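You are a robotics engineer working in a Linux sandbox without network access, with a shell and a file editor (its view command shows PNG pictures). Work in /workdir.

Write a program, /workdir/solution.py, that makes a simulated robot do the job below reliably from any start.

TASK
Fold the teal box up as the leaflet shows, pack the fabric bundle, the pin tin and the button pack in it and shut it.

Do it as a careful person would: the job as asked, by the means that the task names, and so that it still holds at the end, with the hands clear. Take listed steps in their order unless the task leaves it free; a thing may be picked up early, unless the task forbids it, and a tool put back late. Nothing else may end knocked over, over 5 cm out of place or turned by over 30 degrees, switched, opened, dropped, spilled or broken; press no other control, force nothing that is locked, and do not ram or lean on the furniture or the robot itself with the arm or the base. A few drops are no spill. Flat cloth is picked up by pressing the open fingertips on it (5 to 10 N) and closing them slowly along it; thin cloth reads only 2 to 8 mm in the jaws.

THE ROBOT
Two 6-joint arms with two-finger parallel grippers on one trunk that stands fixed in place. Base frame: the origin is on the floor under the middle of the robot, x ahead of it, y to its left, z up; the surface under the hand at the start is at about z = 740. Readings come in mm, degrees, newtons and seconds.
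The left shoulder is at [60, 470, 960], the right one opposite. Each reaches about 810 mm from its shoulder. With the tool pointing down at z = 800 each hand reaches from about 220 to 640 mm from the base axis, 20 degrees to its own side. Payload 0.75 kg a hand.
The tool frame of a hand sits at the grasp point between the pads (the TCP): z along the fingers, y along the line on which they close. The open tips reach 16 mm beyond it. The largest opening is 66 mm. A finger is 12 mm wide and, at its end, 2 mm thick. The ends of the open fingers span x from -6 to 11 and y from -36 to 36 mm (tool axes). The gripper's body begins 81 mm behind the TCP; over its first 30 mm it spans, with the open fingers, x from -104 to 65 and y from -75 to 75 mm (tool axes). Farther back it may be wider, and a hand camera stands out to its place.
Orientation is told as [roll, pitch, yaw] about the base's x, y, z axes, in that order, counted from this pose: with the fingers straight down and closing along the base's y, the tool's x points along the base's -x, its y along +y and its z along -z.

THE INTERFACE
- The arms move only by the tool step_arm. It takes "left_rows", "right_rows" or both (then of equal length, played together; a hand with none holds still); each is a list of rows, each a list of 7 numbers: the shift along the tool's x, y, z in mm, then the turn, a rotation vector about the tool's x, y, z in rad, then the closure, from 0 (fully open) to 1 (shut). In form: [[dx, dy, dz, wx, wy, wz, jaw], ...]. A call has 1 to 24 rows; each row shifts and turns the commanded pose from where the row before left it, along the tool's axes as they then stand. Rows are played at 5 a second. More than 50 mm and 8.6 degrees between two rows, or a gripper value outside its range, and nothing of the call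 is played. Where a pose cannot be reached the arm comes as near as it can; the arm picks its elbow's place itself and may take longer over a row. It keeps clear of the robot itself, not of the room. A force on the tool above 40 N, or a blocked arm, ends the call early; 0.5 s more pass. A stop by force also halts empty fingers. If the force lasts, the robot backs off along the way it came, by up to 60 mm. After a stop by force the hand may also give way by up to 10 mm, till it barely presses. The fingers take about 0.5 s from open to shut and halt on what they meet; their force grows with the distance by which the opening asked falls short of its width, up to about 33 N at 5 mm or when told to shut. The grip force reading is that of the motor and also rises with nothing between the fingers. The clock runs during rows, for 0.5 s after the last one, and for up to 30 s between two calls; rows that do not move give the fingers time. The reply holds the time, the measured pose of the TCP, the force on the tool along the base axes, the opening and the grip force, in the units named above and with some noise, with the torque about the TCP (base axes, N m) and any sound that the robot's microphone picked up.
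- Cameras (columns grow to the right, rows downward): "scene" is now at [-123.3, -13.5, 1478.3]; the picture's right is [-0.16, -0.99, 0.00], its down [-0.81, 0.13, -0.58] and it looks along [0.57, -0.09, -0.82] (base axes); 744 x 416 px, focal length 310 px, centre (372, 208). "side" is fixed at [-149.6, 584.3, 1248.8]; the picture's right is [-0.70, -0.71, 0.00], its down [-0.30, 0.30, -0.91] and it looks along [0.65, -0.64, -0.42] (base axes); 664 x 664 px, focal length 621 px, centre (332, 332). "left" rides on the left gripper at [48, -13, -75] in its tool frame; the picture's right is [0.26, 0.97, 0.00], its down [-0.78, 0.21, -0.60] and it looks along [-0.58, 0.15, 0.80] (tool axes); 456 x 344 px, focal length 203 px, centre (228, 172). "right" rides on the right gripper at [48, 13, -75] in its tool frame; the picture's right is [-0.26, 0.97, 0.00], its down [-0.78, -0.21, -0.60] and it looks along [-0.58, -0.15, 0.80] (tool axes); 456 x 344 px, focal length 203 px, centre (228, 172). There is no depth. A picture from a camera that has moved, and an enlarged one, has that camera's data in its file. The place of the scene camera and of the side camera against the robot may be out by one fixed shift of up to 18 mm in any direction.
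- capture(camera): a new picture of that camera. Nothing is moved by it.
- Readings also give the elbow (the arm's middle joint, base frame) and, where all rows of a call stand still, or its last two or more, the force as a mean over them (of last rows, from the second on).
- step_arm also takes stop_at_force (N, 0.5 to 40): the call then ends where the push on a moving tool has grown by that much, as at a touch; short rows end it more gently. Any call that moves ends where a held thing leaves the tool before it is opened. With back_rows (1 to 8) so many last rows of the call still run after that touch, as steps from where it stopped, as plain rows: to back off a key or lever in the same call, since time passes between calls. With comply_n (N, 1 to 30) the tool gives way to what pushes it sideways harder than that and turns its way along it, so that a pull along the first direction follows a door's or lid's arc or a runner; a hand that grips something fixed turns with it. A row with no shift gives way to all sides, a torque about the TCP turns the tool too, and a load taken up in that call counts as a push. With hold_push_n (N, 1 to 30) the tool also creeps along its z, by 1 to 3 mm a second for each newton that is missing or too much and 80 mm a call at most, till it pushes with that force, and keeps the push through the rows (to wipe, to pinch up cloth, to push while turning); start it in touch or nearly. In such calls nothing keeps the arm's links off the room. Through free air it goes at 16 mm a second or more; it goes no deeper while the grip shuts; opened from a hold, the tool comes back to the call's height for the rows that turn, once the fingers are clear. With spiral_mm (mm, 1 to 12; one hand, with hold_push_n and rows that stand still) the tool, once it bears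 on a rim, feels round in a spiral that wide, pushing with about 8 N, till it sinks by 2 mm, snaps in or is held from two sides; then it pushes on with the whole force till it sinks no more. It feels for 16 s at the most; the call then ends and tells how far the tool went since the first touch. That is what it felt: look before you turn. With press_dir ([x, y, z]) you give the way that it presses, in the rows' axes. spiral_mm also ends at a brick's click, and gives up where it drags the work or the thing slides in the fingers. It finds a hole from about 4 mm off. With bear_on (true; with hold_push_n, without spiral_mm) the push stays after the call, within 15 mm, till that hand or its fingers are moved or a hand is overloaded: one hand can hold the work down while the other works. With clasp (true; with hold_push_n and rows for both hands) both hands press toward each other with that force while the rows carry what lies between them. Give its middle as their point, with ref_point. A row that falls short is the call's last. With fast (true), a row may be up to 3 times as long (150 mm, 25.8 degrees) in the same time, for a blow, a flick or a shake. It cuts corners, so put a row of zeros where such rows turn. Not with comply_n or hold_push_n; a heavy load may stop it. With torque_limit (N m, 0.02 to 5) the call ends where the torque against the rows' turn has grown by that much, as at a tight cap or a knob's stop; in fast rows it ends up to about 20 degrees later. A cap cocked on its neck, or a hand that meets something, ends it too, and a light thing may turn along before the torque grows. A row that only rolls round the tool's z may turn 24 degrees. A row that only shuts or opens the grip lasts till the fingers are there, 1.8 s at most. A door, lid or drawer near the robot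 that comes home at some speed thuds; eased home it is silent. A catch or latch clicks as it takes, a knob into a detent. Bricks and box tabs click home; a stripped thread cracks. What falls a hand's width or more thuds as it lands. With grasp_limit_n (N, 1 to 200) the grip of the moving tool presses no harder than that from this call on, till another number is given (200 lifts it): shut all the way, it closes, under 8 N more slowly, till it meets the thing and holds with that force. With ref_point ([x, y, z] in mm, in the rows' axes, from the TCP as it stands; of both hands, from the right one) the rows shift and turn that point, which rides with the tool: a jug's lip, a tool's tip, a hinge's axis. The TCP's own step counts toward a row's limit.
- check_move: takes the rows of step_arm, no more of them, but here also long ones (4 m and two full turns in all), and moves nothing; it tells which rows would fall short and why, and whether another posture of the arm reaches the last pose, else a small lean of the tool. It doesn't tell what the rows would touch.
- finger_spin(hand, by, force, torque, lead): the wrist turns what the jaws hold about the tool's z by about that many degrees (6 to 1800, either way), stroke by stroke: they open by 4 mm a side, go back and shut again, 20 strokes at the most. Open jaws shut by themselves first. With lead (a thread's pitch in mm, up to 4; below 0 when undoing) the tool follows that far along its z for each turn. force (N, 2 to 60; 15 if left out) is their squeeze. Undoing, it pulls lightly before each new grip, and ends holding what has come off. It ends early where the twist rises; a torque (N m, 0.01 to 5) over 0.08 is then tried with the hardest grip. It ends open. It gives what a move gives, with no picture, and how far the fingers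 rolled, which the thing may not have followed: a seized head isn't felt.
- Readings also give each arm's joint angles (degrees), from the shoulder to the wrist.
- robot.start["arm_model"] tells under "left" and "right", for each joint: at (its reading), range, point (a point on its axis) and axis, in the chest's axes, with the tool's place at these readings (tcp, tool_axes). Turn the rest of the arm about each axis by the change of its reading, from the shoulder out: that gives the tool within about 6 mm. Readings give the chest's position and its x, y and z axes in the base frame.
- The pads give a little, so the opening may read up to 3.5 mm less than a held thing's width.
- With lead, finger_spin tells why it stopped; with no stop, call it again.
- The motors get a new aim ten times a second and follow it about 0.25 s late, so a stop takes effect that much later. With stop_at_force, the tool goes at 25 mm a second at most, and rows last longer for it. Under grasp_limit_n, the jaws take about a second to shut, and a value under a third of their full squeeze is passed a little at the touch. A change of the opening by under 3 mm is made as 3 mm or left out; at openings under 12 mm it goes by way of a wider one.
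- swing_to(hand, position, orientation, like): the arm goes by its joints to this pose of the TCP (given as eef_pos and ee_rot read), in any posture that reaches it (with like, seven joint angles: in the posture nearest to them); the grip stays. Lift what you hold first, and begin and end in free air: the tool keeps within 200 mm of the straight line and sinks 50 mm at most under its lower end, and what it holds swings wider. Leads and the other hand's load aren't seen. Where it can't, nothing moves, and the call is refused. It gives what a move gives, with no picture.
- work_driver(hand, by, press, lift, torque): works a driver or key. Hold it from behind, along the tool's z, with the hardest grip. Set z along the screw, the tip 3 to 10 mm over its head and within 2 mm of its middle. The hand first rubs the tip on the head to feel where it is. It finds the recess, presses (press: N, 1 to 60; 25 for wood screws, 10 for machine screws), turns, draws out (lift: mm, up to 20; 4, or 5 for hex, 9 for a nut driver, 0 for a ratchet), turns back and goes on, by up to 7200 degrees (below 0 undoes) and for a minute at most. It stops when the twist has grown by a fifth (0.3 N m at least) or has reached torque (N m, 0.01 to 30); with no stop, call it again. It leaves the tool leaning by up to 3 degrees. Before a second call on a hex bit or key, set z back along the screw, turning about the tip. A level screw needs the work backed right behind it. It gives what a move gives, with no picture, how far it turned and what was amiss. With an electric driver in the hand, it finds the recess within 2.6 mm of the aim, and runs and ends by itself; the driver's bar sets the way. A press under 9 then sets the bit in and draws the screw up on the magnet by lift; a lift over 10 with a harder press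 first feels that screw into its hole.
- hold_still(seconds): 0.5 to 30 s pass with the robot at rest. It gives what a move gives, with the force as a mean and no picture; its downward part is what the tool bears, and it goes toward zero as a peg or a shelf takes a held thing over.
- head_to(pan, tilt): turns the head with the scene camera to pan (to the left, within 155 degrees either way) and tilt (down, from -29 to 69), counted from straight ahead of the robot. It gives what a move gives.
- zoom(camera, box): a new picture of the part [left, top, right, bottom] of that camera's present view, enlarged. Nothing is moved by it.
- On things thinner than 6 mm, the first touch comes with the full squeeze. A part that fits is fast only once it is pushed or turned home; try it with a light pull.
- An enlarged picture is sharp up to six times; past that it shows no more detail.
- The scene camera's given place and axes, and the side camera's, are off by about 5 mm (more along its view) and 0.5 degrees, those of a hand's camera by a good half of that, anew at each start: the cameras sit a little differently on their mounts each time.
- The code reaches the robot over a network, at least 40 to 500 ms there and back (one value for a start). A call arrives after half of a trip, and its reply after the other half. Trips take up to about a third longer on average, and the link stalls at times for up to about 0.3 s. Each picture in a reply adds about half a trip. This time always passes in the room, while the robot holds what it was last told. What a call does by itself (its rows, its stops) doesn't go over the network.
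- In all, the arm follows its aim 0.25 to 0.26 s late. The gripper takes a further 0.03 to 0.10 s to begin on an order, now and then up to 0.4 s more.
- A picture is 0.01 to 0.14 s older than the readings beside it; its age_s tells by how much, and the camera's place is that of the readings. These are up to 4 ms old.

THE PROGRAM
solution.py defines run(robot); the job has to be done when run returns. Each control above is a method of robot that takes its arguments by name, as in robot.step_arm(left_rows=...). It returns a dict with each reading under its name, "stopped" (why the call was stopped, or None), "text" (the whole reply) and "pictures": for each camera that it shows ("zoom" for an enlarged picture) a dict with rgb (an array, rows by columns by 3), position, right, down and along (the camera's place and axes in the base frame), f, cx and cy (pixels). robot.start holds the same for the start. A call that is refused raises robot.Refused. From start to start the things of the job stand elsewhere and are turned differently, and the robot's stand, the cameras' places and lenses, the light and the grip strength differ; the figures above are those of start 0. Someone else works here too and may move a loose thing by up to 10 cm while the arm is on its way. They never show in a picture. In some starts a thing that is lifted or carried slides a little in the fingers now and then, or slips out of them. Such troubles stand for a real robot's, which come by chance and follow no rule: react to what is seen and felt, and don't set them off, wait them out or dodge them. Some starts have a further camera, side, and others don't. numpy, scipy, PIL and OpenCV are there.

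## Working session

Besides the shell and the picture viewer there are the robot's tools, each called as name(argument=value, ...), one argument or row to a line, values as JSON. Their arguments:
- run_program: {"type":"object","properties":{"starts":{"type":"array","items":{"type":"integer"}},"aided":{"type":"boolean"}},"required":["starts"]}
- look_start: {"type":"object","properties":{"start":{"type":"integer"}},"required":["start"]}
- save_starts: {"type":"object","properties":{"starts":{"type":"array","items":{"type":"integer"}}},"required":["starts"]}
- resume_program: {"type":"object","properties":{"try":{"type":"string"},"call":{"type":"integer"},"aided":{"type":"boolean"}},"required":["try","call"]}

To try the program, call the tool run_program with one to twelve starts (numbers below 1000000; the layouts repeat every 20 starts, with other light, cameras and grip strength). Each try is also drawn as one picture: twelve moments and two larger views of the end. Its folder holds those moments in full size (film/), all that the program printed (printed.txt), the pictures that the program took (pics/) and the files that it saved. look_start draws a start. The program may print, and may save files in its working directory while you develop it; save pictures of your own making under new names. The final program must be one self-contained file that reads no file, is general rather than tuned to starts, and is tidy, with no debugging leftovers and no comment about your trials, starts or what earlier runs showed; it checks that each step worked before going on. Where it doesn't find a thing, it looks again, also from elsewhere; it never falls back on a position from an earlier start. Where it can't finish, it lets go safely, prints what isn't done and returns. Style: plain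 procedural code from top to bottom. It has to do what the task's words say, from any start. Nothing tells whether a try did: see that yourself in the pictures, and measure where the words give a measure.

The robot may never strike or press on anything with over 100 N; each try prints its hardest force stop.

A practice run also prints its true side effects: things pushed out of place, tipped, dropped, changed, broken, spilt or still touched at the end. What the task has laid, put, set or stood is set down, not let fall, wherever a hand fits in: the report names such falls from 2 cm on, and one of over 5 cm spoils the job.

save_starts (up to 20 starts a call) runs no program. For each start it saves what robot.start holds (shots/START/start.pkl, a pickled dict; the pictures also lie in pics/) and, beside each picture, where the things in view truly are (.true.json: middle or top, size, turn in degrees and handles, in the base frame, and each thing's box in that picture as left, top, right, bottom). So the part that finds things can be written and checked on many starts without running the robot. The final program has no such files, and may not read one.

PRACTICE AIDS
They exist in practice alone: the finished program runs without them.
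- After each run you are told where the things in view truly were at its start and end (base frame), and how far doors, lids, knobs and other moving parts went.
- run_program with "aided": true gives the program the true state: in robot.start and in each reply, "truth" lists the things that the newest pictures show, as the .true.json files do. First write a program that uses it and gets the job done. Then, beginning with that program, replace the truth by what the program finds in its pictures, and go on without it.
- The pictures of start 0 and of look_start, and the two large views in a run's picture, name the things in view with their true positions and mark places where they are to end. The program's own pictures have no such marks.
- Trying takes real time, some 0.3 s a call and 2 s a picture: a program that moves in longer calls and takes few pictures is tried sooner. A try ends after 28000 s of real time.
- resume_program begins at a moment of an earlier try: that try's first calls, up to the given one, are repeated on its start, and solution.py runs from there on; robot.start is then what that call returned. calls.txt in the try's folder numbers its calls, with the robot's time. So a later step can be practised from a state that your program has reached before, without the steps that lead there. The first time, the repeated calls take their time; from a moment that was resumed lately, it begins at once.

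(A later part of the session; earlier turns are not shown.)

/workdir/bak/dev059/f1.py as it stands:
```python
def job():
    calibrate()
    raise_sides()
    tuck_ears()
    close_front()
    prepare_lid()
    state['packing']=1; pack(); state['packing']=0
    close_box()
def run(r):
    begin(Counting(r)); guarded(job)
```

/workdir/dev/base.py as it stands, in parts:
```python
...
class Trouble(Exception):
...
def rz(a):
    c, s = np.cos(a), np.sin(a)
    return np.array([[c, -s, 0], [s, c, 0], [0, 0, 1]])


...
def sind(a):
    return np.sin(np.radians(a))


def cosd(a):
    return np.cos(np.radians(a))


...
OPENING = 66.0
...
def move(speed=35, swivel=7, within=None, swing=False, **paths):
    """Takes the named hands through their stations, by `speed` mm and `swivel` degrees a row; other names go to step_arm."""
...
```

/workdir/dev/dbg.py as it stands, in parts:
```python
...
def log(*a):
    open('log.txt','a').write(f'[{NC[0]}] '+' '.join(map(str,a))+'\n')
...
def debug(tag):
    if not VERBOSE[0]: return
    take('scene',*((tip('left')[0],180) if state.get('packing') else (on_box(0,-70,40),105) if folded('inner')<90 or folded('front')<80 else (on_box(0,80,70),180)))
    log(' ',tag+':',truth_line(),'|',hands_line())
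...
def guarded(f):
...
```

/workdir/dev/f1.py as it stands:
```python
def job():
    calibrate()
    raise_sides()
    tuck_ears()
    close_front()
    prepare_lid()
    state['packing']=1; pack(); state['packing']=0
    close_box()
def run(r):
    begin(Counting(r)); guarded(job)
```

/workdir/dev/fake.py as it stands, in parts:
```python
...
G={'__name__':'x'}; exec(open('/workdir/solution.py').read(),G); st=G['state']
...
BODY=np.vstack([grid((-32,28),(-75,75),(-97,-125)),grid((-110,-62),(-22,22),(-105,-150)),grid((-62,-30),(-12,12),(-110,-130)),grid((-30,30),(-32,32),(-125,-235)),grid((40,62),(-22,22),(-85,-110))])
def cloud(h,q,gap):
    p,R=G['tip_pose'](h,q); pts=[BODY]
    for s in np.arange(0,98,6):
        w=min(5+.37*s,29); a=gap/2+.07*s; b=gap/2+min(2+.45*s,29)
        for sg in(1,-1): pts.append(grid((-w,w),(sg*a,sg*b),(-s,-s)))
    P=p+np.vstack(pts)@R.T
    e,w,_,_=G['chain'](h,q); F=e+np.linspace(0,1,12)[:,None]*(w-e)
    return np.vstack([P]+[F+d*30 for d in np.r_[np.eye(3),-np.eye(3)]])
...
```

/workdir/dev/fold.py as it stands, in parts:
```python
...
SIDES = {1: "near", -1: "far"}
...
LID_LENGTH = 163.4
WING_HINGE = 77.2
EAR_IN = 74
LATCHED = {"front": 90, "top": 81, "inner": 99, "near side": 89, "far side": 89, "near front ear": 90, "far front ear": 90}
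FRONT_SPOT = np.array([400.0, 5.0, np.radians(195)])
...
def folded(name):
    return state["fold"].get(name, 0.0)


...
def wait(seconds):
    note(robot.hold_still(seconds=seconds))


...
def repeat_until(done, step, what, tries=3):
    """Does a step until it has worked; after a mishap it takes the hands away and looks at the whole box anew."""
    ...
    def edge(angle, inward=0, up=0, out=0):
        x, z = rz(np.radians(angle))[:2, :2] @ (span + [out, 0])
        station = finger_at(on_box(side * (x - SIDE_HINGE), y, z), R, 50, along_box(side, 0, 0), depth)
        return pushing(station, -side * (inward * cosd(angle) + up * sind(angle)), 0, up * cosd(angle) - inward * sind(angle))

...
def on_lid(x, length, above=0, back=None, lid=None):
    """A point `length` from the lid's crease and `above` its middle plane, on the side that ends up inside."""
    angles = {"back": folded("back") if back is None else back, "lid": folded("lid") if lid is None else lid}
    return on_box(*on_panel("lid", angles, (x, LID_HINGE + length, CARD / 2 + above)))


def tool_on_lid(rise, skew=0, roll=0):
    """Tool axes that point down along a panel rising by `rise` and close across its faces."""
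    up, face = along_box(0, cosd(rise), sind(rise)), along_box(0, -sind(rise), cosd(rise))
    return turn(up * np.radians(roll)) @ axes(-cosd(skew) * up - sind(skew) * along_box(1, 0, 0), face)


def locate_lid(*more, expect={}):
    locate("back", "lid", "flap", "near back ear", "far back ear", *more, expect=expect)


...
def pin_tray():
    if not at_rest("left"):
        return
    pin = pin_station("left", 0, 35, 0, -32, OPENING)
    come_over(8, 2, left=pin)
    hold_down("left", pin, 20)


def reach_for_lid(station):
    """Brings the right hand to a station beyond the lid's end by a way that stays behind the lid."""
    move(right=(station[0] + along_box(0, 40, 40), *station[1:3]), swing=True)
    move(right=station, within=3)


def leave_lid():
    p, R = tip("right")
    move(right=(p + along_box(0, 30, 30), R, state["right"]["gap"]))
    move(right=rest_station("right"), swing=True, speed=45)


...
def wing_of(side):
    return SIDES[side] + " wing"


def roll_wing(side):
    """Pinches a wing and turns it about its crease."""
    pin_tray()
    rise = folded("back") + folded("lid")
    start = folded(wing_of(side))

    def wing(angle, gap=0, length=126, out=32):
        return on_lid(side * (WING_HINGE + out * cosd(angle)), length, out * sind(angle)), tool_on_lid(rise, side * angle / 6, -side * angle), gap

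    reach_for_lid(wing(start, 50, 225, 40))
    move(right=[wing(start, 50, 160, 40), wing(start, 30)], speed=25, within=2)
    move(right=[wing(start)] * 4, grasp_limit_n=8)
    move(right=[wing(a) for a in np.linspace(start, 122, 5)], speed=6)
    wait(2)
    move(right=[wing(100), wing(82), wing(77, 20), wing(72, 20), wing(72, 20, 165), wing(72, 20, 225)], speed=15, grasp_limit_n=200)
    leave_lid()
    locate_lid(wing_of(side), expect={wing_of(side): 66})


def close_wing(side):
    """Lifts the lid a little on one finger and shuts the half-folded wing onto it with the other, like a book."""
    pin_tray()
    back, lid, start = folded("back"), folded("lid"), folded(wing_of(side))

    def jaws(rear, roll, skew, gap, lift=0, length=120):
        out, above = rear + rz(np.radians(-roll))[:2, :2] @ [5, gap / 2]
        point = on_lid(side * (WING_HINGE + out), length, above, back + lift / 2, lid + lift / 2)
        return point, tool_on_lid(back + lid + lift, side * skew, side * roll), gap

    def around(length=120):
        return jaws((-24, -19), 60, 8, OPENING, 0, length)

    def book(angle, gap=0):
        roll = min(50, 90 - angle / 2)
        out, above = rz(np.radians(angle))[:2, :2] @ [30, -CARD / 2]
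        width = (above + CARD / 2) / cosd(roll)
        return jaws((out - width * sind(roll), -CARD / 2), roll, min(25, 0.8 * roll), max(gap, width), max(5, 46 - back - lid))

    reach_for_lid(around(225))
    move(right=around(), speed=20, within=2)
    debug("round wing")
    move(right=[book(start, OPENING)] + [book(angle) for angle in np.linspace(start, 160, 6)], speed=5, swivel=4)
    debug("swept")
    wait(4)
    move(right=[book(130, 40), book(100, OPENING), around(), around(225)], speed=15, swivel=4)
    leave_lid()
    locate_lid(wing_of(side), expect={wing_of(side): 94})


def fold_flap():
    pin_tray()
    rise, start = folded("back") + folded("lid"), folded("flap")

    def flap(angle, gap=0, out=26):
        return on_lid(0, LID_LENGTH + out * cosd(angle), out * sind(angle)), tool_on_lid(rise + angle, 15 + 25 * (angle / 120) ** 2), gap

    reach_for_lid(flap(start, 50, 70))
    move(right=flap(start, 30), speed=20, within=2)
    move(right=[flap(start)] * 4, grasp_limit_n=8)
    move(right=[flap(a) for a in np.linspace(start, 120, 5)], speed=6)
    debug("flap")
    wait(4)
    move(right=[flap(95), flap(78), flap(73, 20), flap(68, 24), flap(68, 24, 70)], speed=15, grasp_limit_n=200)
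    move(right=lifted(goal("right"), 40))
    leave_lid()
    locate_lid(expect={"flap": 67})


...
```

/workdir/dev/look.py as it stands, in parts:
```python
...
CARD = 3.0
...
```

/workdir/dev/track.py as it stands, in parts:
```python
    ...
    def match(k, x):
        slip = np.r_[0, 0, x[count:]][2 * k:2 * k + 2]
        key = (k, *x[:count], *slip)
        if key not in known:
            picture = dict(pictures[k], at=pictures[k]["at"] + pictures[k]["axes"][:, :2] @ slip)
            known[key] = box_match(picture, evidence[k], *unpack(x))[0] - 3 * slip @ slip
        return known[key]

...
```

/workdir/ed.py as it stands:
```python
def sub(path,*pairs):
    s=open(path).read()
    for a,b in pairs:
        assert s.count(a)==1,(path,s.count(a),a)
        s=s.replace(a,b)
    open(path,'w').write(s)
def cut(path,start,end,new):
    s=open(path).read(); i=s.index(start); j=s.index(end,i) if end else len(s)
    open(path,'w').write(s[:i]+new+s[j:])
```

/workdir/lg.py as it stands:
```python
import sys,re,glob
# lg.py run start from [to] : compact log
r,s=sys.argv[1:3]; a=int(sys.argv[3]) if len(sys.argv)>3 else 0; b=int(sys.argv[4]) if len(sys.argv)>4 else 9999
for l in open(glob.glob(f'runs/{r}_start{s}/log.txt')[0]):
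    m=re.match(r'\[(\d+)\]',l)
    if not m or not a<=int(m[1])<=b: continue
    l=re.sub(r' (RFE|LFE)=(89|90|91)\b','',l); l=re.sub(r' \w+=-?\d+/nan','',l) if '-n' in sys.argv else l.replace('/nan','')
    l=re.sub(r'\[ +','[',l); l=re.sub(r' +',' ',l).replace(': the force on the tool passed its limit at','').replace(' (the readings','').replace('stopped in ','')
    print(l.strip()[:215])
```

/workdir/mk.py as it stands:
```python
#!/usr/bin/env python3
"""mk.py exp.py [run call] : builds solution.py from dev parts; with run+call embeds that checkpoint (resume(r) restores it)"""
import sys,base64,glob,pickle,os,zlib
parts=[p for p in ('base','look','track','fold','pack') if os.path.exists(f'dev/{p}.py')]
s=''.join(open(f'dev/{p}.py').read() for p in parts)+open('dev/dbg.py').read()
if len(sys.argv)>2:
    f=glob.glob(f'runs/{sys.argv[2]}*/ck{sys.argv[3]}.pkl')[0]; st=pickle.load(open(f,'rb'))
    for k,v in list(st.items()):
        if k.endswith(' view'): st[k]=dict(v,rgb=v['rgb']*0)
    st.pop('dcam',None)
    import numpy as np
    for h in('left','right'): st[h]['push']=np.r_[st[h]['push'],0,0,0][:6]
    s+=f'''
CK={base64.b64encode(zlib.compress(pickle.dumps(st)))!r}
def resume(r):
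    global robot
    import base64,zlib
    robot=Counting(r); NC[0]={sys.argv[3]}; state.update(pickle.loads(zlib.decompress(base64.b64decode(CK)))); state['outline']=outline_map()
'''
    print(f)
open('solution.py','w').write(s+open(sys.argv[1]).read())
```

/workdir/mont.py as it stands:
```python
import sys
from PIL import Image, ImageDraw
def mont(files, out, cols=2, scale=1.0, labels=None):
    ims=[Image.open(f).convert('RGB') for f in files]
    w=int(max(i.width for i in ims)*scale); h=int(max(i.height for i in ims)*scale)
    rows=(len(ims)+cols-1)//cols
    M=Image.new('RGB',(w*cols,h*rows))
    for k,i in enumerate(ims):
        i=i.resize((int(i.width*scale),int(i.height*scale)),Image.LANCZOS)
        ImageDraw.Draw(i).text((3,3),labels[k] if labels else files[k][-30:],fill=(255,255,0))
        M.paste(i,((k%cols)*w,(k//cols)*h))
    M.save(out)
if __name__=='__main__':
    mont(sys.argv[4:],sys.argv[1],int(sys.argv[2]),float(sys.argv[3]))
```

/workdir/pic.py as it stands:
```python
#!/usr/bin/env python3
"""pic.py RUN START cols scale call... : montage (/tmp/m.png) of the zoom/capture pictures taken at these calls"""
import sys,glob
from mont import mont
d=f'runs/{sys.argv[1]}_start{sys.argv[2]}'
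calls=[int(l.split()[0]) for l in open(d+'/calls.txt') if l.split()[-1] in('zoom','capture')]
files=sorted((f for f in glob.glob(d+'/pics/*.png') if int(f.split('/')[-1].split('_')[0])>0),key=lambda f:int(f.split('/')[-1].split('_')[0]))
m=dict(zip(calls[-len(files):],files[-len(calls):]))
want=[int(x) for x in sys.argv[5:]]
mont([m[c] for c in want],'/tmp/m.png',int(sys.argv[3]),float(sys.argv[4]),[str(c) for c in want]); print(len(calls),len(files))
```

resume_program(
  try="060_start37",
  call=339,
  aided=true,
)

```text
start 37: the program ran to its end; ended at 728 s after 23 calls; force stops 0; side effects: kit box is still touched; kit box lid is still touched; picture: runs/061_start37/film.png
truly, at the start (base frame, mm): teal box middle [386.0, -42.0, 741.0], turned -145.0 degrees; fabric bundle middle [346.0, 365.0, 749.0], turned -100.0 degrees; teal box inside top [387.0, -43.0, 743.0], turned -145.0 degrees; pin tin middle [524.0, 375.0, 749.0], turned 152.0 degrees; button pack middle [502.0, 291.0, 749.0], turned -73.0 degrees; teal box right front ear middle [234.0, -10.0, 741.0], turned to -0.0 degrees (shut 90.0, open 0.0); teal box front wall middle [322.0, 51.0, 741.0], turned to -0.0 degrees (shut 90.0, open 0.0); teal box right side middle [298.0, -103.0, 741.0], turned to 0.0 degrees (shut 90.0, open 0.0); teal box wall top middle [306.0, 74.0, 741.0], turned to -0.0 degrees (shut 90.0, open 0.0); teal box inner wall middle [290.0, 98.0, 741.0], turned to -0.0 degrees (shut 90.0, open 0.0); teal box left front ear middle [410.0, 112.0, 741.0], turned to -0.0 degrees (shut 90.0, open 0.0); teal box left side middle [474.0, 19.0, 741.0], turned to -0.0 degrees (shut 90.0, open 0.0); teal box right back ear middle [362.0, -194.0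, 741.0], turned to 0.0 degrees (shut 90.0, open 0.0); teal box back wall middle [450.0, -134.0, 741.0], turned to -0.0 degrees (shut 90.0, open 0.0); teal box left back ear middle [538.0, -73.0, 741.0], turned to 0.0 degrees (shut 90.0, open 0.0); teal box right lid wing middle [433.0, -280.0, 741.0], turned to 0.0 degrees (shut 90.0, open 0.0)
truly, at the end (base frame, mm): teal box middle [403.0, 21.0, 741.0], turned -177.0 degrees; fabric bundle middle [346.0, 365.0, 749.0], turned -100.0 degrees; teal box inside top [404.0, 19.0, 743.0], turned -177.0 degrees; pin tin middle [524.0, 375.0, 749.0], turned 152.0 degrees; button pack middle [502.0, 291.0, 749.0], turned -73.0 degrees; teal box right lid wing middle [325.0, -128.0, 865.0], turned to 60.7 degrees (shut 90.0, open 0.0); teal box back wall middle [409.0, -80.0, 762.0], turned to 54.8 degrees (shut 90.0, open 0.0); teal box right back ear middle [355.0, -67.0, 767.0], turned to 86.8 degrees (shut 90.0, open 0.0); teal box left back ear middle [461.0, -61.0, 767.0], turned to 86.9 degrees (shut 90.0, open 0.0); teal box right side middle [322.0, 16.0, 767.0], turned to 89.0 degrees (shut 90.0, open 0.0); teal box left side middle [485.0, 26.0, 767.0], turned to 89.1 degrees (shut 90.0, open 0.0); teal box lid flap middle [415.0, -187.0, 942.0], turned to 1.3 degrees (shut 90.0, open 0.0); teal box lid middle [412.0, -136.0, 854.0], turned to 4.8 degrees (shut 90.0, open 0.0); teal box inner wall middle [399.0, 101.0, 768.0], turned to 92.6 degrees (shut 90.0, open 0.0); teal box front wall middle [399.0, 108.0, 767.0], turned to 89.4 degrees (shut 90.0, open 0.0); teal box wall top middle [399.0, 104.0, 793.0], turned to 86.6 degrees (shut 90.0, open 0.0)
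truly, parts that move: teal box right front ear turns from 90 (shut) to 0 (open) degrees: -0 at the start, -18.2 to 146.3 on the way, 89.6 at the end; teal box front wall turns from 90 (shut) to 0 (open) degrees: -0 at the start, -0 to 90.8 on the way, 89.4 at the end; teal box right side turns from 90 (shut) to 0 (open) degrees: 0 at the start, 0 to 142.7 on the way, 89 at the end; teal box wall top turns from 90 (shut) to 0 (open) degrees: -0 at the start, -0.1 to 96.2 on the way, 86.6 at the end; teal box inner wall turns from 90 (shut) to 0 (open) degrees: -0 at the start, -0 to 109.6 on the way, 92.6 at the end; teal box left front ear turns from 90 (shut) to 0 (open) degrees: -0 at the start, -1.9 to 144.2 on the way, 89.6 at the end; teal box left side turns from 90 (shut) to 0 (open) degrees: -0 at the start, -0 to 135.3 on the way, 89.1 at the end; teal box right back ear turns from 90 (shut) to 0 (open) degrees: 0 at the start, -18.1 to 142 on the way, 86.8 at the end
344 around BW=39.2 L=2.8 RW=60.6 w=64.0 [ 40. 119.  18.] [-15. 120. -15.]
347 lifted BW=45.8 L=3.5 RW=60.6 w=64.0 [ 45. 121.  37.] [ -3. 120.  -5.]
350 book 56.0 BW=46.0 L=4.0 RW=60.6 w=40.0 [ 25. 123.  21.] [ -5. 122.  -5.]
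353 book 68 BW=46.0 L=4.0 RW=60.7 w=43.0 [ 20. 122.  23.] [-13. 121.  -5.]
356 book 77 BW=49.0 L=4.1 RW=61.2 w=46.0 [ 15. 123.  15.] [-19. 120. -15.]
359 book 98 BW=54.3 L=4.6 RW=61.5 w=43.2 [  6. 123.  -1.] [-22. 117. -33.]
362 book 118 BW=54.8 L=4.8 RW=60.7 w=33.0 [ -3. 122.  -6.] [-19. 116. -34.]
end 362 box [403, 21, 741] y-177 t0 RS=89 LS=89 RBE=87 LBE=87 FW=89 WT=87 IW=93 BW=55 L=5 RW=61
```

```bash
cd /workdir && python3 - <<'EOF'
from ed import cut,sub
cut('dev/fold.py','def close_wing','def fold_flap','''def close_wing(side):
    """Lifts the lid a little on one finger and shuts the half-folded wing onto it like a book, with the other on the wing's edge."""
    pin_tray()
    back, lid, start = folded("back"), folded("lid"), folded(wing_of(side))
    raised = max(5, 46 - back - lid)

    def jaws(rear, roll, skew, gap=OPENING, lift=raised, length=120):
        out, above = rear + rz(np.radians(-roll))[:2, :2] @ [5, gap / 2]
        point = on_lid(side * (WING_HINGE + out), length, above, back + lift / 2, lid + lift / 2)
        return point, tool_on_lid(back + lid + lift, side * skew, side * roll), gap

    def book(angle, gap=0):
        roll = np.interp(angle, [50, 60, 90, 120, 160], [52, 45, 27, 14, 6])
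        out, above = rz(np.radians(angle))[:2, :2] @ [WING_WIDTH, -CARD / 2] + [-6 * cosd(roll), 6 * sind(roll)]
        width = (above + CARD / 2) / cosd(roll)
        return jaws((out - width * sind(roll), -CARD / 2), roll, min(25, 0.8 * roll), max(gap, width))

    beyond, around = (jaws((-24, -19), 60, 8, lift=0, length=length) for length in (225, 120))
    under = jaws((-14, -CARD / 2), 45, 25)
    reach_for_lid(beyond)
    move(right=around, speed=20, within=2)
    debug("round wing")
    move(right=[under] + [book(angle) for angle in np.linspace(start, 158, 7)], speed=5, swivel=4)
    debug("swept")
    wait(4)
    move(right=[book(130, 50), book(100, OPENING), under, around, beyond], speed=15, swivel=4)
    leave_lid()
    locate_lid(wing_of(side), expect={wing_of(side): 94})


''')
sub('dev/fold.py',('WING_HINGE = 77.2\n','WING_HINGE = 77.2\nWING_WIDTH = 42.8\n'))
EOF
python3 mk.py dev/f1.py; for L in -6 20; do LID=$L python3 dev/fake.py -v | grep -E "repeat_until:[0-9]+ close_wing" | cut -c1-230; echo; done
cat > dev/g7.py <<'EOF'
def job():
    for side in SIDES:
        repeat_until(lambda: folded(wing_of(side)) > 50, lambda: roll_wing(side), f"the {wing_of(side)} can't be folded")
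        repeat_until(lambda: folded(wing_of(side)) > 85, lambda: close_wing(side), f"the {wing_of(side)} doesn't stay folded", 2)
def run(r):
    resume(r); guarded(job); print(''.join(l[:230].strip()+'\n' for l in open('log.txt')))
EOF
python3 mk.py dev/g7.py 060_start37 339
```

```text
  repeat_until:998 close_wing:1388 n7 apart205 | r q4>66 reach266 plat60 dq4 body54 box999 q=[  10   28  139   97   66 -137]
  repeat_until:998 close_wing:1390 n32 apart145 | r q4>33 reach331 plat54 dq8 body59 box999 q=[ 24  12 124  69  41 -37]
  repeat_until:998 close_wing:1393 n24 apart141 | r q4>33 reach320 plat56 dq9 body67 box999 q=[ -10   16  139   74   73 -127]
! repeat_until:998 close_wing:1388 n7 apart205 | r q4>74 reach461 plat197 dq2 body23 box999 q=[ 7 46 92 75 74 16]
  repeat_until:998 close_wing:1390 n32 apart145 | r q4>59 reach521 plat199 dq3 body27 box999 q=[ 18  27  99  54  59 -11]
  repeat_until:998 close_wing:1393 n24 apart141 | r q4>63 reach521 plat202 dq5 body36 box999 q=[-5 40 92 66 83 19]

  repeat_until:998 close_wing:1388 n7 apart171 | r q4>37 reach301 plat77 dq4 body144 box999 q=[ 28   6 133  69  37 -88]
  repeat_until:998 close_wing:1390 n26 apart124 | r q4>17 reach368 plat71 dq15 body145 box999 q=[ 33  11 116  38  39  -1]
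  repeat_until:998 close_wing:1393 n26 apart118 | r q4>18 reach360 plat70 dq13 body146 box999 q=[ 17  -9 130  50  54 -73]
  repeat_until:998 close_wing:1388 n7 apart171 | r q4>62 reach482 plat233 dq2 body130 box999 q=[17 34 87 49 62 49]
  repeat_until:998 close_wing:1390 n26 apart124 | r q4>60 reach536 plat208 dq3 body129 box999 q=[26 26 91 35 60 11]
  repeat_until:998 close_wing:1393 n26 apart118 | r q4>62 reach536 plat216 dq4 body129 box999 q=[10 25 85 44 75 53]

runs/060_start37/ck339.pkl
```

resume_program(
  try="060_start37",
  call=339,
  aided=true,
)

```text
start 37: the program ran to its end; ended at 776 s after 29 calls; force stops 0; side effects: kit box is still touched; picture: runs/062_start37/film.png
truly, at the start (base frame, mm): teal box middle [386.0, -42.0, 741.0], turned -145.0 degrees; fabric bundle middle [346.0, 365.0, 749.0], turned -100.0 degrees; teal box inside top [387.0, -43.0, 743.0], turned -145.0 degrees; pin tin middle [524.0, 375.0, 749.0], turned 152.0 degrees; button pack middle [502.0, 291.0, 749.0], turned -73.0 degrees; teal box right front ear middle [234.0, -10.0, 741.0], turned to -0.0 degrees (shut 90.0, open 0.0); teal box front wall middle [322.0, 51.0, 741.0], turned to -0.0 degrees (shut 90.0, open 0.0); teal box right side middle [298.0, -103.0, 741.0], turned to 0.0 degrees (shut 90.0, open 0.0); teal box wall top middle [306.0, 74.0, 741.0], turned to -0.0 degrees (shut 90.0, open 0.0); teal box inner wall middle [290.0, 98.0, 741.0], turned to -0.0 degrees (shut 90.0, open 0.0); teal box left front ear middle [410.0, 112.0, 741.0], turned to -0.0 degrees (shut 90.0, open 0.0); teal box left side middle [474.0, 19.0, 741.0], turned to -0.0 degrees (shut 90.0, open 0.0); teal box right back ear middle [362.0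, -194.0, 741.0], turned to 0.0 degrees (shut 90.0, open 0.0); teal box back wall middle [450.0, -134.0, 741.0], turned to -0.0 degrees (shut 90.0, open 0.0); teal box left back ear middle [538.0, -73.0, 741.0], turned to 0.0 degrees (shut 90.0, open 0.0); teal box right lid wing middle [433.0, -280.0, 741.0], turned to 0.0 degrees (shut 90.0, open 0.0)
truly, at the end (base frame, mm): teal box middle [406.0, 31.0, 741.0], turned -169.0 degrees; fabric bundle middle [346.0, 365.0, 749.0], turned -100.0 degrees; teal box inside top [407.0, 29.0, 743.0], turned -169.0 degrees; pin tin middle [524.0, 375.0, 749.0], turned 152.0 degrees; button pack middle [502.0, 291.0, 749.0], turned -73.0 degrees; teal box back wall middle [427.0, -74.0, 758.0], turned to 39.6 degrees (shut 90.0, open 0.0); teal box right back ear middle [371.0, -64.0, 767.0], turned to 85.0 degrees (shut 90.0, open 0.0); teal box left back ear middle [476.0, -43.0, 767.0], turned to 85.2 degrees (shut 90.0, open 0.0); teal box right side middle [326.0, 15.0, 767.0], turned to 89.0 degrees (shut 90.0, open 0.0); teal box left side middle [487.0, 47.0, 767.0], turned to 89.1 degrees (shut 90.0, open 0.0); teal box inner wall middle [391.0, 109.0, 768.0], turned to 92.6 degrees (shut 90.0, open 0.0); teal box front wall middle [389.0, 116.0, 767.0], turned to 89.4 degrees (shut 90.0, open 0.0); teal box wall top middle [390.0, 113.0, 793.0], turned to 86.5 degrees (shut 90.0, open 0.0); teal box lid middle [443.0, -151.0, 830.0], turned to 3.8 degrees (shut 90.0, open 0.0); teal box right lid wing middle [358.0, -157.0, 846.0], turned to 68.1 degrees (shut 90.0, open 0.0); teal box left lid wing middle [538.0, -134.0, 833.0], turned to 1.3 degrees (shut 90.0, open 0.0)
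truly, parts that move: teal box right front ear turns from 90 (shut) to 0 (open) degrees: -0 at the start, -0 to 89.6 on the way, 89.6 at the end; teal box front wall turns from 90 (shut) to 0 (open) degrees: -0 at the start, -0 to 89.4 on the way, 89.4 at the end; teal box right side turns from 90 (shut) to 0 (open) degrees: 0 at the start, 0 to 89 on the way, 89 at the end; teal box wall top turns from 90 (shut) to 0 (open) degrees: -0 at the start, -0 to 86.6 on the way, 86.5 at the end; teal box inner wall turns from 90 (shut) to 0 (open) degrees: -0 at the start, -0 to 92.6 on the way, 92.6 at the end; teal box left front ear turns from 90 (shut) to 0 (open) degrees: -0 at the start, -0 to -0 on the way, -0 at the end; teal box left side turns from 90 (shut) to 0 (open) degrees: -0 at the start, -0 to 89.1 on the way, 89.1 at the end; teal box right back ear turns from 90 (shut) to 0 (open) degrees: 0 at the start, 0 to 86 on the way, 85 at the end
FAILED 367 Trouble("the near wing doesn't stay folded") ['job:1874']
end 368 box [406, 31, 741] y-169 t0 RS=89 LS=89 RBE=85 LBE=85 FW=89 WT=86 IW=93 BW=40 L=4 RW=68
[343]   round wing: box [403, 21, 741] y-177 t0 RS=89 LS=89 RBE=85 LBE=85 FW=89 WT=87 IW=93 BW=39 L=3 RW=61 | l p=[ 0 33  7] e=[ 0 -3  3] F=[-1  3 29] w=64.2 | r p=[ 84 213 116] e=[ 0 -1  0] F=[4 3 4] w=64.0
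[346]   swept: box [406, 26, 741] y-173 t0 RS=89 LS=89 RBE=85 LBE=86 FW=89 WT=87 IW=93 BW=42 L=4 RW=105 | l p=[-4 30  7] e=[-5 -6  2] F=[-4  3 30] w=63.5 | r p=[ 41 190 136] e=[ 5 -4  2] F=[15  3  3] w=42.5
[353] locate_lid: at [405  26] y187 err [-1.  -0.5 -0.2] t0 ag 0.93 BW=42/40 L=2/4 LF=-5/nan RBE=86/85 LBE=86/85 RW=59/61 ; IW=93 WT=87
[357]   round wing: box [406, 26, 741] y-173 t0 RS=89 LS=89 RBE=85 LBE=85 FW=89 WT=86 IW=93 BW=40 L=4 RW=61 | l p=[ 1 37  7] e=[-5 -6  3] F=[-2  2 29] w=64.0 | r p=[ 84 214 115] e=[ 0 -1  0] F=[6 2 4] w=65.5
[360]   swept: box [407, 31, 741] y-169 t0 RS=89 LS=89 RBE=85 LBE=85 FW=89 WT=86 IW=93 BW=41 L=7 RW=116 | l p=[-2 35  7] e=[-9 -8  3] F=[-6  4 30] w=64.8 | r p=[ 39 190 135] e=[ 3 -5  2] F=[13  2  1] w=39.5
[367] locate_lid: at [405  31] y191 err [-0.8  0.   0.4] t0 ag 0.92 BW=40/40 L=4/4 LF=1/nan RBE=84/85 LBE=85/85 RW=67/68 ; IW=93 WT=86
[367] FAILED Trouble("the near wing doesn't stay folded")
[368]   failed: box [406, 31, 741] y-169 t0 RS=89 LS=89 RBE=85 LBE=85 FW=89 WT=86 IW=93 BW=40 L=4 RW=68 | l p=[ 1 40  7] e=[-10  -7   3] F=[-5  5 29] w=65.2
```

```bash
cd /workdir; for L in -6 20; do LID=$L python3 dev/fake.py -v | grep -E "repeat_until:[0-9]+ roll_wing" | cut -c1-200; echo; done
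```

```text
Traceback (most recent call last):
  File "/workdir/dev/fake.py", line 60, in <module>
    G['job'](); print('calls, seconds',n)
    ~~~~~~~~^^
  File "<string>", line 1873, in job
  File "<string>", line 995, in repeat_until
  File "<string>", line 1873, in <lambda>
  File "<string>", line 911, in folded
KeyError: 'fold'
Traceback (most recent call last):
  File "/workdir/dev/fake.py", line 60, in <module>
    G['job'](); print('calls, seconds',n)
    ~~~~~~~~^^
  File "<string>", line 1873, in job
  File "<string>", line 995, in repeat_until
  File "<string>", line 1873, in <lambda>
  File "<string>", line 911, in folded
KeyError: 'fold'
```

```bash
cd /workdir && python3 mk.py dev/f1.py && cat > dev/tw.py <<'EOF'
import numpy as np,sys
src=open('/workdir/dev/fake.py').read().split('def boxcloud')[0]; exec(src)
g=type('g',(),G); st.update(fold={},box=G['blank_frame'](G['LID_SPOT']))
for h in G['HANDS']: st[h]=dict(offset=np.zeros(6),shift=np.zeros(3))
sind,cosd=G['sind'],G['cosd']
def trial(side,top,skew,out,length,lid):
    st['fold'].update(back=37,lid=lid); rise=37+lid; q=None; res=[99,99,999,999,0,999]; Rl,sh=G['panel_frame']('lid',st['fold']); o,B=st['box']; qs=[]
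    for a in np.linspace(0,top,30):
        p=G['on_lid'](side*(77.2+out*cosd(a)),length,out*sind(a)); R=G['tool_on_lid'](rise,side*skew*(a/top)**1.5,-side*a)
        q=G['posture']('right',p,R) if q is None else G['tip_joints']('right',p,R,q)
        if q is None: return 'no reach'
        C=cloud('right',q,3); L=((C-o)@B-sh)@Rl-[0,137.4,1.5]
        over=(L[:,1]<206.4)&(np.abs(L[:,0])<np.interp(L[:,1],[163,163.5,206.4],[77,72,61]))
        if a>60:
            lidm=over&(L[:,1]<163); fl=over&(L[:,1]>=163)
            if lidm.any(): res[0]=min(res[0],L[lidm,2].min()-1.5)
            if fl.any(): res[1]=min(res[1],L[fl,2].min()-1.5)
        res[2]=min(res[2],C[:len(BODY),2].min()-740); res[3]=min(res[3],abs(np.degrees(q[4]))); res[4]=max(res[4],G['wrist_reach']('right',p,R))
        res[5]=min(res[5],np.degrees(np.minimum(q-G['LIMITS'][0],G['LIMITS'][1]-q)).min()); qs.append(q)
    return 'lid%.0f flap%.0f table%.0f q4>%.0f reach%.0f lim%.0f'%tuple(res)+f' dq{np.degrees(np.abs(np.diff(qs,axis=0)).max()):.0f} q={np.degrees(q).round().astype(int)}'
for cfg in ((122,20,32,126),(135,30,32,126),(145,40,32,126),(145,40,34,130)):
    print(cfg)
    for side in(1,-1):
        for lid in(-6,18): print('  ',side,lid,trial(side,*cfg,lid))
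EOF
python3 dev/tw.py
```

```text
(122, 20, 32, 126)
   1 -6 lid13 flap5 table83 q4>46 reach358 lim36 dq7 q=[ 20  16 119  54  57  98]
   1 18 lid13 flap5 table172 q4>36 reach428 lim33 dq6 q=[ 36  16 102  23  63 142]
   -1 -6 lid13 flap5 table83 q4>41 reach474 lim28 dq6 q=[  19   22  109   61   41 -145]
   -1 18 lid13 flap5 table172 q4>48 reach515 lim35 dq4 q=[ 34  22  92  12  48 -94]
(135, 30, 32, 126)
   1 -6 lid10 flap4 table83 q4>43 reach404 lim36 dq8 q=[ 21  23 108  44  68 118]
   1 18 lid10 flap4 table172 q4>35 reach469 lim20 dq8 q=[ 35  24  91  22  78 155]
   -1 -6 lid10 flap4 table83 q4>25 reach478 lim14 dq10 q=[  23   17  118   68   25 -161]
   -1 18 lid10 flap4 table172 q4>38 reach521 lim34 dq4 q=[ 39  18 100  -4  38 -89]
(145, 40, 32, 126)
   1 -6 lid7 flap-12 table83 q4>41 reach447 lim36 dq10 q=[ 21  30  97  38  81 131]
   1 18 lid7 flap-12 table172 q4>35 reach504 lim13 dq9 q=[ 34  33  79  23  92 162]
   -1 -6 lid7 flap-10 table83 q4>11 reach481 lim-31 dq35 q=[  29   15  125  109   11 -206]
   -1 18 lid7 flap-10 table172 q4>30 reach527 lim34 dq8 q=[ 44  16 107 -30  30 -71]
(145, 40, 34, 130)
   1 -6 lid9 flap-7 table85 q4>41 reach447 lim35 dq10 q=[ 21  30  97  38  82 131]
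   1 18 lid9 flap-7 table175 q4>35 reach506 lim13 dq9 q=[ 33  32  79  23  93 162]
   -1 -6 lid9 flap-9 table85 q4>11 reach483 lim-29 dq34 q=[  29   14  125  106   11 -204]
   -1 18 lid9 flap-9 table175 q4>30 reach529 lim34 dq8 q=[ 44  16 107 -29  30 -71]
```

```bash
cd /workdir && python3 - <<'EOF'
from ed import cut,sub
cut('dev/fold.py','def close_wing','def fold_flap','''def close_wing(side):
    """Lifts the lid a little on one finger and shuts the half-folded wing onto it with the other, like a book."""
    if folded(wing_of(side)) < 74:
        roll_wing(side)
    pin_tray()
    back, lid, start = folded("back"), folded("lid"), folded(wing_of(side))
    if start < 50:
        raise Trouble(f"the {wing_of(side)} hasn't turned with the fingers")

    def jaws(rear, roll, skew, gap, lift=0, length=120):
        out, above = rear + rz(np.radians(-roll))[:2, :2] @ [5, gap / 2]
        point = on_lid(side * (WING_HINGE + out), length, above, back + lift / 2, lid + lift / 2)
        return point, tool_on_lid(back + lid + lift, side * skew, side * roll), gap

    def book(angle, gap=0):
        roll = min(50, 90 - angle / 2)
        out, above = rz(np.radians(angle))[:2, :2] @ [np.interp(angle, [75, 110], [35, 30]), -CARD / 2]
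        width = (above + CARD / 2) / cosd(roll)
        return jaws((out - width * sind(roll), -CARD / 2), roll, min(25, 0.8 * roll), max(gap, width), max(7, 48 - back - lid))

    beyond, around = (jaws((-24, -19), 60, 8, OPENING, 0, length) for length in (225, 120))
    reach_for_lid(beyond)
    move(right=around, speed=20, within=2)
    debug("round wing")
    move(right=[book(start, OPENING)] + [book(angle) for angle in np.linspace(start, 161, 6)], speed=5, swivel=4, grasp_limit_n=12)
    debug("swept")
    wait(4)
    move(right=[book(130, 40), book(100, OPENING), around, beyond], speed=15, swivel=4, grasp_limit_n=200)
    leave_lid()
    locate_lid(wing_of(side), expect={wing_of(side): 92})


''')
sub('dev/fold.py',('WING_WIDTH = 42.8\n',''),
('tool_on_lid(rise, side * angle / 6, -side * angle), gap','tool_on_lid(rise, side * 27 * (max(angle, 0) / 132) ** 1.5, -side * angle), gap'),
('''np.linspace(start, 122, 5)], speed=6)
    wait(2)
    move(right=[wing(100), wing(82), wing(77, 20), wing(72, 20), wing(72, 20, 165), wing(72, 20, 225)]''','''np.linspace(start, 132, 6)], speed=6)
    debug("wing rolled")
    wait(5)
    move(right=[wing(108), wing(88), wing(83, 20), wing(78, 20), wing(78, 20, 165), wing(78, 20, 225)]'''),
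('expect={wing_of(side): 66}','expect={wing_of(side): 72}'),
('''        repeat_until(lambda: folded(wing_of(side)) > 50, lambda: roll_wing(side), f"the {wing_of(side)} can't be folded")
''',''))
EOF
python3 mk.py dev/f1.py; for L in -6 20; do LID=$L python3 dev/fake.py -v | grep -E "^!|[0-9] close_wing:14|close_wing:[0-9]+ roll_wing" | cut -c1-200; echo; done
cat > dev/g7.py <<'EOF'
def job():
    for side in SIDES:
        repeat_until(lambda: folded(wing_of(side)) > 85, lambda: close_wing(side), f"the {wing_of(side)} doesn't stay folded", 2)
def run(r):
    resume(r); guarded(job); print(''.join(re.sub(r' (RS|LS|RBE|LBE|FW|WT|IW)=[\d/]+|l p=[^|]*\| ','',l)[:170].strip()+'\n' for l in open('log.txt')))
EOF
python3 mk.py dev/g7.py 060_start37 327
```

```text
! repeat_until:997 tip_up:1037 n16 apart72 | r q4>42 reach502 plat14 dq2 body93 box999 q=[ 64  36  96 -10  42 146] | l q4>50 reach568 plat161 dq0 body42 box999 q=[ -40   61   53  -29   50 -128]
! tip_up:1038 park:947 n11 apart90 | l q4>50 reach574 plat161 dq3 body42 box999 q=[ -40   51   50  -25   62 -135] | r q4>42 reach463 plat14 dq3 body93 box999 q=[ 64  25  92  -8  58 143]
  close_wing:1371 roll_wing:1358 n6 apart171 | r q4>40 reach297 plat88 dq4 body166 box999 q=[ 31   3 132  56  40 -13]
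  close_wing:1371 roll_wing:1359 n4 apart180 | r q4>40 reach297 plat91 dq0 body166 box999 q=[ 31   3 132  56  40 -13]
  close_wing:1371 roll_wing:1360 n21 apart145 | r q4>36 reach451 plat87 dq11 body166 box999 q=[ 34  21  96  24  72 149]
  close_wing:1371 roll_wing:1363 n16 apart145 | r q4>42 reach442 plat110 dq7 body208 box999 q=[ 30  -8 118  24  58  96]
  close_wing:1371 roll_wing:1358 n6 apart205 | r q4>67 reach475 plat207 dq2 body73 box999 q=[  8  43  89  71  67 -37]
  close_wing:1371 roll_wing:1359 n4 apart212 | r q4>67 reach469 plat207 dq0 body73 box999 q=[  8  43  89  71  67 -37]
  close_wing:1371 roll_wing:1360 n21 apart183 | r q4>31 reach475 plat158 dq12 body73 box999 q=[  20   19  117   71   31 -163]
  close_wing:1371 roll_wing:1363 n16 apart183 | r q4>35 reach460 plat173 dq11 body132 box999 q=[   2   27   93   52   73 -101]
! repeat_until:997 close_wing:1390 n7 apart205 | r q4>74 reach461 plat197 dq2 body23 box999 q=[ 7 46 92 75 74 16]
! shut_lid:1467 cradle_lid:1450 n7 apart289 | r q4>70 reach378 plat157 dq4 body7 box999 q=[ 12  44 113  92  70 -67]
! shut_lid:1467 cradle_lid:1454 n11 apart223 | r q4>61 reach387 plat155 dq1 body11 box999 q=[ 22  39 111  96  61 -58]
! shut_lid:1479 park:948 n14 apart167 | l q4>59 reach482 plat148 dq8 body208 box81 q=[-13  -5 112   0  73  67] | r q4>45 reach417 plat148 dq5 body153 box2 q=[  1  -7 114   0  73 -79]

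! repeat_until:997 tip_up:1037 n16 apart72 | r q4>42 reach502 plat14 dq2 body93 box999 q=[ 64  36  96 -10  42 146] | l q4>50 reach568 plat161 dq0 body42 box999 q=[ -40   61   53  -29   50 -128]
! tip_up:1038 park:947 n11 apart90 | l q4>50 reach574 plat161 dq3 body42 box999 q=[ -40   51   50  -25   62 -135] | r q4>42 reach463 plat14 dq3 body93 box999 q=[ 64  25  92  -8  58 143]
  close_wing:1371 roll_wing:1358 n6 apart171 | r q4>40 reach297 plat88 dq4 body166 box999 q=[ 31   3 132  56  40 -13]
  close_wing:1371 roll_wing:1359 n4 apart180 | r q4>40 reach297 plat91 dq0 body166 box999 q=[ 31   3 132  56  40 -13]
  close_wing:1371 roll_wing:1360 n21 apart145 | r q4>36 reach451 plat87 dq11 body166 box999 q=[ 34  21  96  24  72 149]
  close_wing:1371 roll_wing:1363 n16 apart145 | r q4>42 reach442 plat110 dq7 body208 box999 q=[ 30  -8 118  24  58  96]
  close_wing:1371 roll_wing:1358 n6 apart169 | r q4>60 reach509 plat247 dq3 body170 box999 q=[20 34 80 39 60 -1]
  close_wing:1371 roll_wing:1359 n4 apart178 | r q4>60 reach497 plat247 dq0 body170 box999 q=[20 34 80 39 60 -1]
  close_wing:1371 roll_wing:1360 n21 apart142 | r q4>40 reach518 plat164 dq6 body170 box999 q=[ 37  19  98   1  40 -92]
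  close_wing:1371 roll_wing:1363 n16 apart142 | r q4>45 reach521 plat176 dq4 body210 box999 q=[ 22  25  72  23  79 -63]
! shut_lid:1479 park:948 n14 apart167 | l q4>59 reach482 plat148 dq8 body208 box81 q=[-13  -5 112   0  73  67] | r q4>45 reach417 plat148 dq5 body153 box1 q=[  1  -7 114   0  73 -79]

runs/060_start37/ck327.pkl
```

resume_program(
  try="060_start37",
  call=327,
  aided=true,
)

```text
start 37: the program ran to its end; ended at 827 s after 63 calls; force stops 0; side effects: kit box is still touched; picture: runs/063_start37/film.png
truly, at the start (base frame, mm): teal box middle [386.0, -42.0, 741.0], turned -145.0 degrees; fabric bundle middle [346.0, 365.0, 749.0], turned -100.0 degrees; teal box inside top [387.0, -43.0, 743.0], turned -145.0 degrees; pin tin middle [524.0, 375.0, 749.0], turned 152.0 degrees; button pack middle [502.0, 291.0, 749.0], turned -73.0 degrees; teal box right front ear middle [234.0, -10.0, 741.0], turned to -0.0 degrees (shut 90.0, open 0.0); teal box front wall middle [322.0, 51.0, 741.0], turned to -0.0 degrees (shut 90.0, open 0.0); teal box right side middle [298.0, -103.0, 741.0], turned to 0.0 degrees (shut 90.0, open 0.0); teal box wall top middle [306.0, 74.0, 741.0], turned to -0.0 degrees (shut 90.0, open 0.0); teal box inner wall middle [290.0, 98.0, 741.0], turned to -0.0 degrees (shut 90.0, open 0.0); teal box left front ear middle [410.0, 112.0, 741.0], turned to -0.0 degrees (shut 90.0, open 0.0); teal box left side middle [474.0, 19.0, 741.0], turned to -0.0 degrees (shut 90.0, open 0.0); teal box right back ear middle [362.0, -194.0, 741.0], turned to 0.0 degrees (shut 90.0, open 0.0); teal box back wall middle [450.0, -134.0, 741.0], turned to -0.0 degrees (shut 90.0, open 0.0); teal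 box left back ear middle [538.0, -73.0, 741.0], turned to 0.0 degrees (shut 90.0, open 0.0); teal box right lid wing middle [433.0, -280.0, 741.0], turned to 0.0 degrees (shut 90.0, open 0.0)
truly, at the end (base frame, mm): teal box middle [403.0, 22.0, 741.0], turned -177.0 degrees; fabric bundle middle [346.0, 365.0, 749.0], turned -100.0 degrees; teal box inside top [403.0, 20.0, 743.0], turned -177.0 degrees; pin tin middle [524.0, 375.0, 749.0], turned 152.0 degrees; button pack middle [502.0, 291.0, 749.0], turned -73.0 degrees; teal box right back ear middle [354.0, -66.0, 767.0], turned to 85.1 degrees (shut 90.0, open 0.0); teal box back wall middle [408.0, -84.0, 758.0], turned to 39.7 degrees (shut 90.0, open 0.0); teal box left back ear middle [461.0, -61.0, 767.0], turned to 85.1 degrees (shut 90.0, open 0.0); teal box right side middle [322.0, 18.0, 767.0], turned to 89.0 degrees (shut 90.0, open 0.0); teal box left side middle [485.0, 26.0, 767.0], turned to 89.1 degrees (shut 90.0, open 0.0); teal box inner wall middle [400.0, 102.0, 768.0], turned to 92.7 degrees (shut 90.0, open 0.0); teal box front wall middle [399.0, 109.0, 767.0], turned to 89.4 degrees (shut 90.0, open 0.0); teal box wall top middle [399.0, 105.0, 793.0], turned to 86.5 degrees (shut 90.0, open 0.0); teal box right front ear middle [347.0, 103.0, 768.0], turned to 89.6 degrees (shut 90.0, open 0.0); teal box left front ear middle [452.0, 108.0, 767.0], turned to 89.6 degrees (shut 90.0, open 0.0); teal box lid middle [412.0, -163.0, 830.0], turned to 3.8 degrees (shut 90.0, open 0.0)
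truly, parts that move: teal box right front ear turns from 90 (shut) to 0 (open) degrees: -0 at the start, -18.2 to 146.3 on the way, 89.6 at the end; teal box front wall turns from 90 (shut) to 0 (open) degrees: -0 at the start, -0 to 90.8 on the way, 89.4 at the end; teal box right side turns from 90 (shut) to 0 (open) degrees: 0 at the start, 0 to 142.7 on the way, 89 at the end; teal box wall top turns from 90 (shut) to 0 (open) degrees: -0 at the start, -0.1 to 96.2 on the way, 86.5 at the end; teal box inner wall turns from 90 (shut) to 0 (open) degrees: -0 at the start, -0 to 109.6 on the way, 92.7 at the end; teal box left front ear turns from 90 (shut) to 0 (open) degrees: -0 at the start, -1.9 to 144.2 on the way, 89.6 at the end; teal box left side turns from 90 (shut) to 0 (open) degrees: -0 at the start, -0 to 135.3 on the way, 89.1 at the end; teal box right back ear turns from 90 (shut) to 0 (open) degrees: 0 at the start, -18.1 to 142 on the way, 85.1 at the end
end 390 box [403, 22, 741] y-177 t0 RS=89 LS=89 RFE=90 LFE=90 RBE=85 LBE=85 FW=89 WT=86 IW=93 BW=40 L=4
[335]   wing rolled: box [403, 21, 741] y-177 t0 BW=40 L=3 RW=118 | r p=[ 56 195 145] e=[ 0 -3  3] F=[9 3 0] w=5.5
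[341] locate_lid: at [402  20] y182 err [-0.8 -1.  -1. ] t0 ag 0.93 BW=43/39 L=0/1 LF=-5/nan RW=66/nan ;
[345]   round wing: box [403, 21, 741] y-177 t0 BW=39 L=2 RW=69 | r p=[ 85 217 114] e=[0 0 1] F=[5 3 4] w=64.0
[346]   stopped: stopped in row 24 (right hand): the held thing left the tool; the commanded pose is now th
[347]   stopped: stopped in row 3 (right hand): the held thing left the tool; the commanded pose is now the
[348]   stopped: stopped in row 3 (right hand): the held thing left the tool; the commanded pose is now the
[349]   stopped: stopped in row 1 (right hand): the held thing left the tool; the commanded pose is now the
[351]   swept: box [404, 22, 741] y-177 t0 BW=46 L=4 RW=155 | r p=[ 54 196 132] e=[1 0 0] F=[8 4 2] w=13.5
[357] locate_lid: at [403  22] y183 err [-1.3 -0.5  0.2] t0 ag 0.94 BW=40/40 L=3/4 LF=-0/nan RW=90/nan ;
[366]   wing rolled: box [403, 22, 741] y-177 t0 BW=39 L=5 LW=128 | r p=[-59 201 139] e=[-3  1  0] F=[-10  -4  -1] w=3.0
[372] locate_lid: at [403  22] y183 err [-0.5 -0.5  0.4] t0 ag 0.94 BW=40/39 L=-1/1 LF=6/nan LW=76/nan ;
[380]   round wing: box [403, 22, 741] y-177 t0 BW=39 LW=75 | r p=[-83 224 104] e=[ 1  1 -1] F=[-4 -2 -6] w=65.8
[381]   stopped: stopped in row 24 (right hand): the held thing left the tool; the commanded pose is now th
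[383]   swept: box [403, 22, 741] y-177 t0 BW=44 L=4 LW=155 | r p=[-57 202 130] e=[-4  2  1] F=[-17  -4   0] w=13.8
[390] locate_lid: at [403  23] y184 err [-0.5  1.   1. ] t0 ag 0.92 BW=43/40 L=-5/4 LF=19/nan LW=86/nan ;
```

```bash
cd /workdir && python3 - <<'EOF'
import re,glob,numpy as np
for f in sorted(glob.glob('runs/060_start*/log.txt')):
    last=None;o=[]
    for l in open(f):
        m=re.match(r'\[(\d+)\] +(left|low) ([a-z ]+): (?:(\S+) \[ ?(-?\d+) +(-?\d+)\] (\d+))?.*?(?:true \[(\d+), (-?\d+))?',l)
        if not m: continue
        p=np.array([float(m[5]),float(m[6])]) if m[4] else None
        if m[2]=='left': last=p
        else: o.append(f"{m[3][:3]} "+(f"{m[4]} d={np.linalg.norm(p-last):.0f}" if p is not None else 'none'))
    print(f[5:16],o)
EOF
python3 lg.py 060 30 60 95 | cut -c1-220; python3 pic.py 060 28 3 0.8 $(grep -E " low " runs/060_start28/log.txt | sed -E 's/\[([0-9]+)\].*/\1/')
```

```text
060_start22 ['fab 0.89 d=1', 'pin 0.97 d=1', 'but 0.97 d=1']
060_start23 ['fab 0.92 d=0', 'pin 0.98 d=1', 'but 0.97 d=1']
060_start25 ['fab 0.92 d=0', 'pin 0.97 d=1', 'but 0.97 d=1']
060_start28 ['fab 0.94 d=1', 'pin 0.98 d=1', 'but 0.98 d=0']
060_start30 ['fab 0.89 d=0', 'pin 0.96 d=1', 'but 0.96 d=0']
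060_start32 ['fab 0.91 d=1', 'pin 0.98 d=1', 'but 0.98 d=1']
060_start33 ['fab 0.89 d=1', 'pin 0.97 d=0', 'but 0.96 d=0']
060_start34 ['fab 0.91 d=1', 'pin 0.98 d=0', 'but 0.98 d=1']
060_start36 ['fab 0.91 d=0', 'pin 0.98 d=1', 'but 0.97 d=1']
060_start37 []
[78] calibrate: at [407 -25] y194 err [1. -0.1 -0.1] t0 ag 0.98 ;
[88] stopped: row 5 (left hand) 40 N
[89] MISHAP row 5 (left hand) 40 N (the r: box [407, -23, 742] y-166 t0 | l p=[-92 -3 7] e=[0 0 0] F=[9 -13 2] w=5.0 | r p=[105 5 3] e=[0 0 0] F=[3 4 -1] w=49.0
161 161
```

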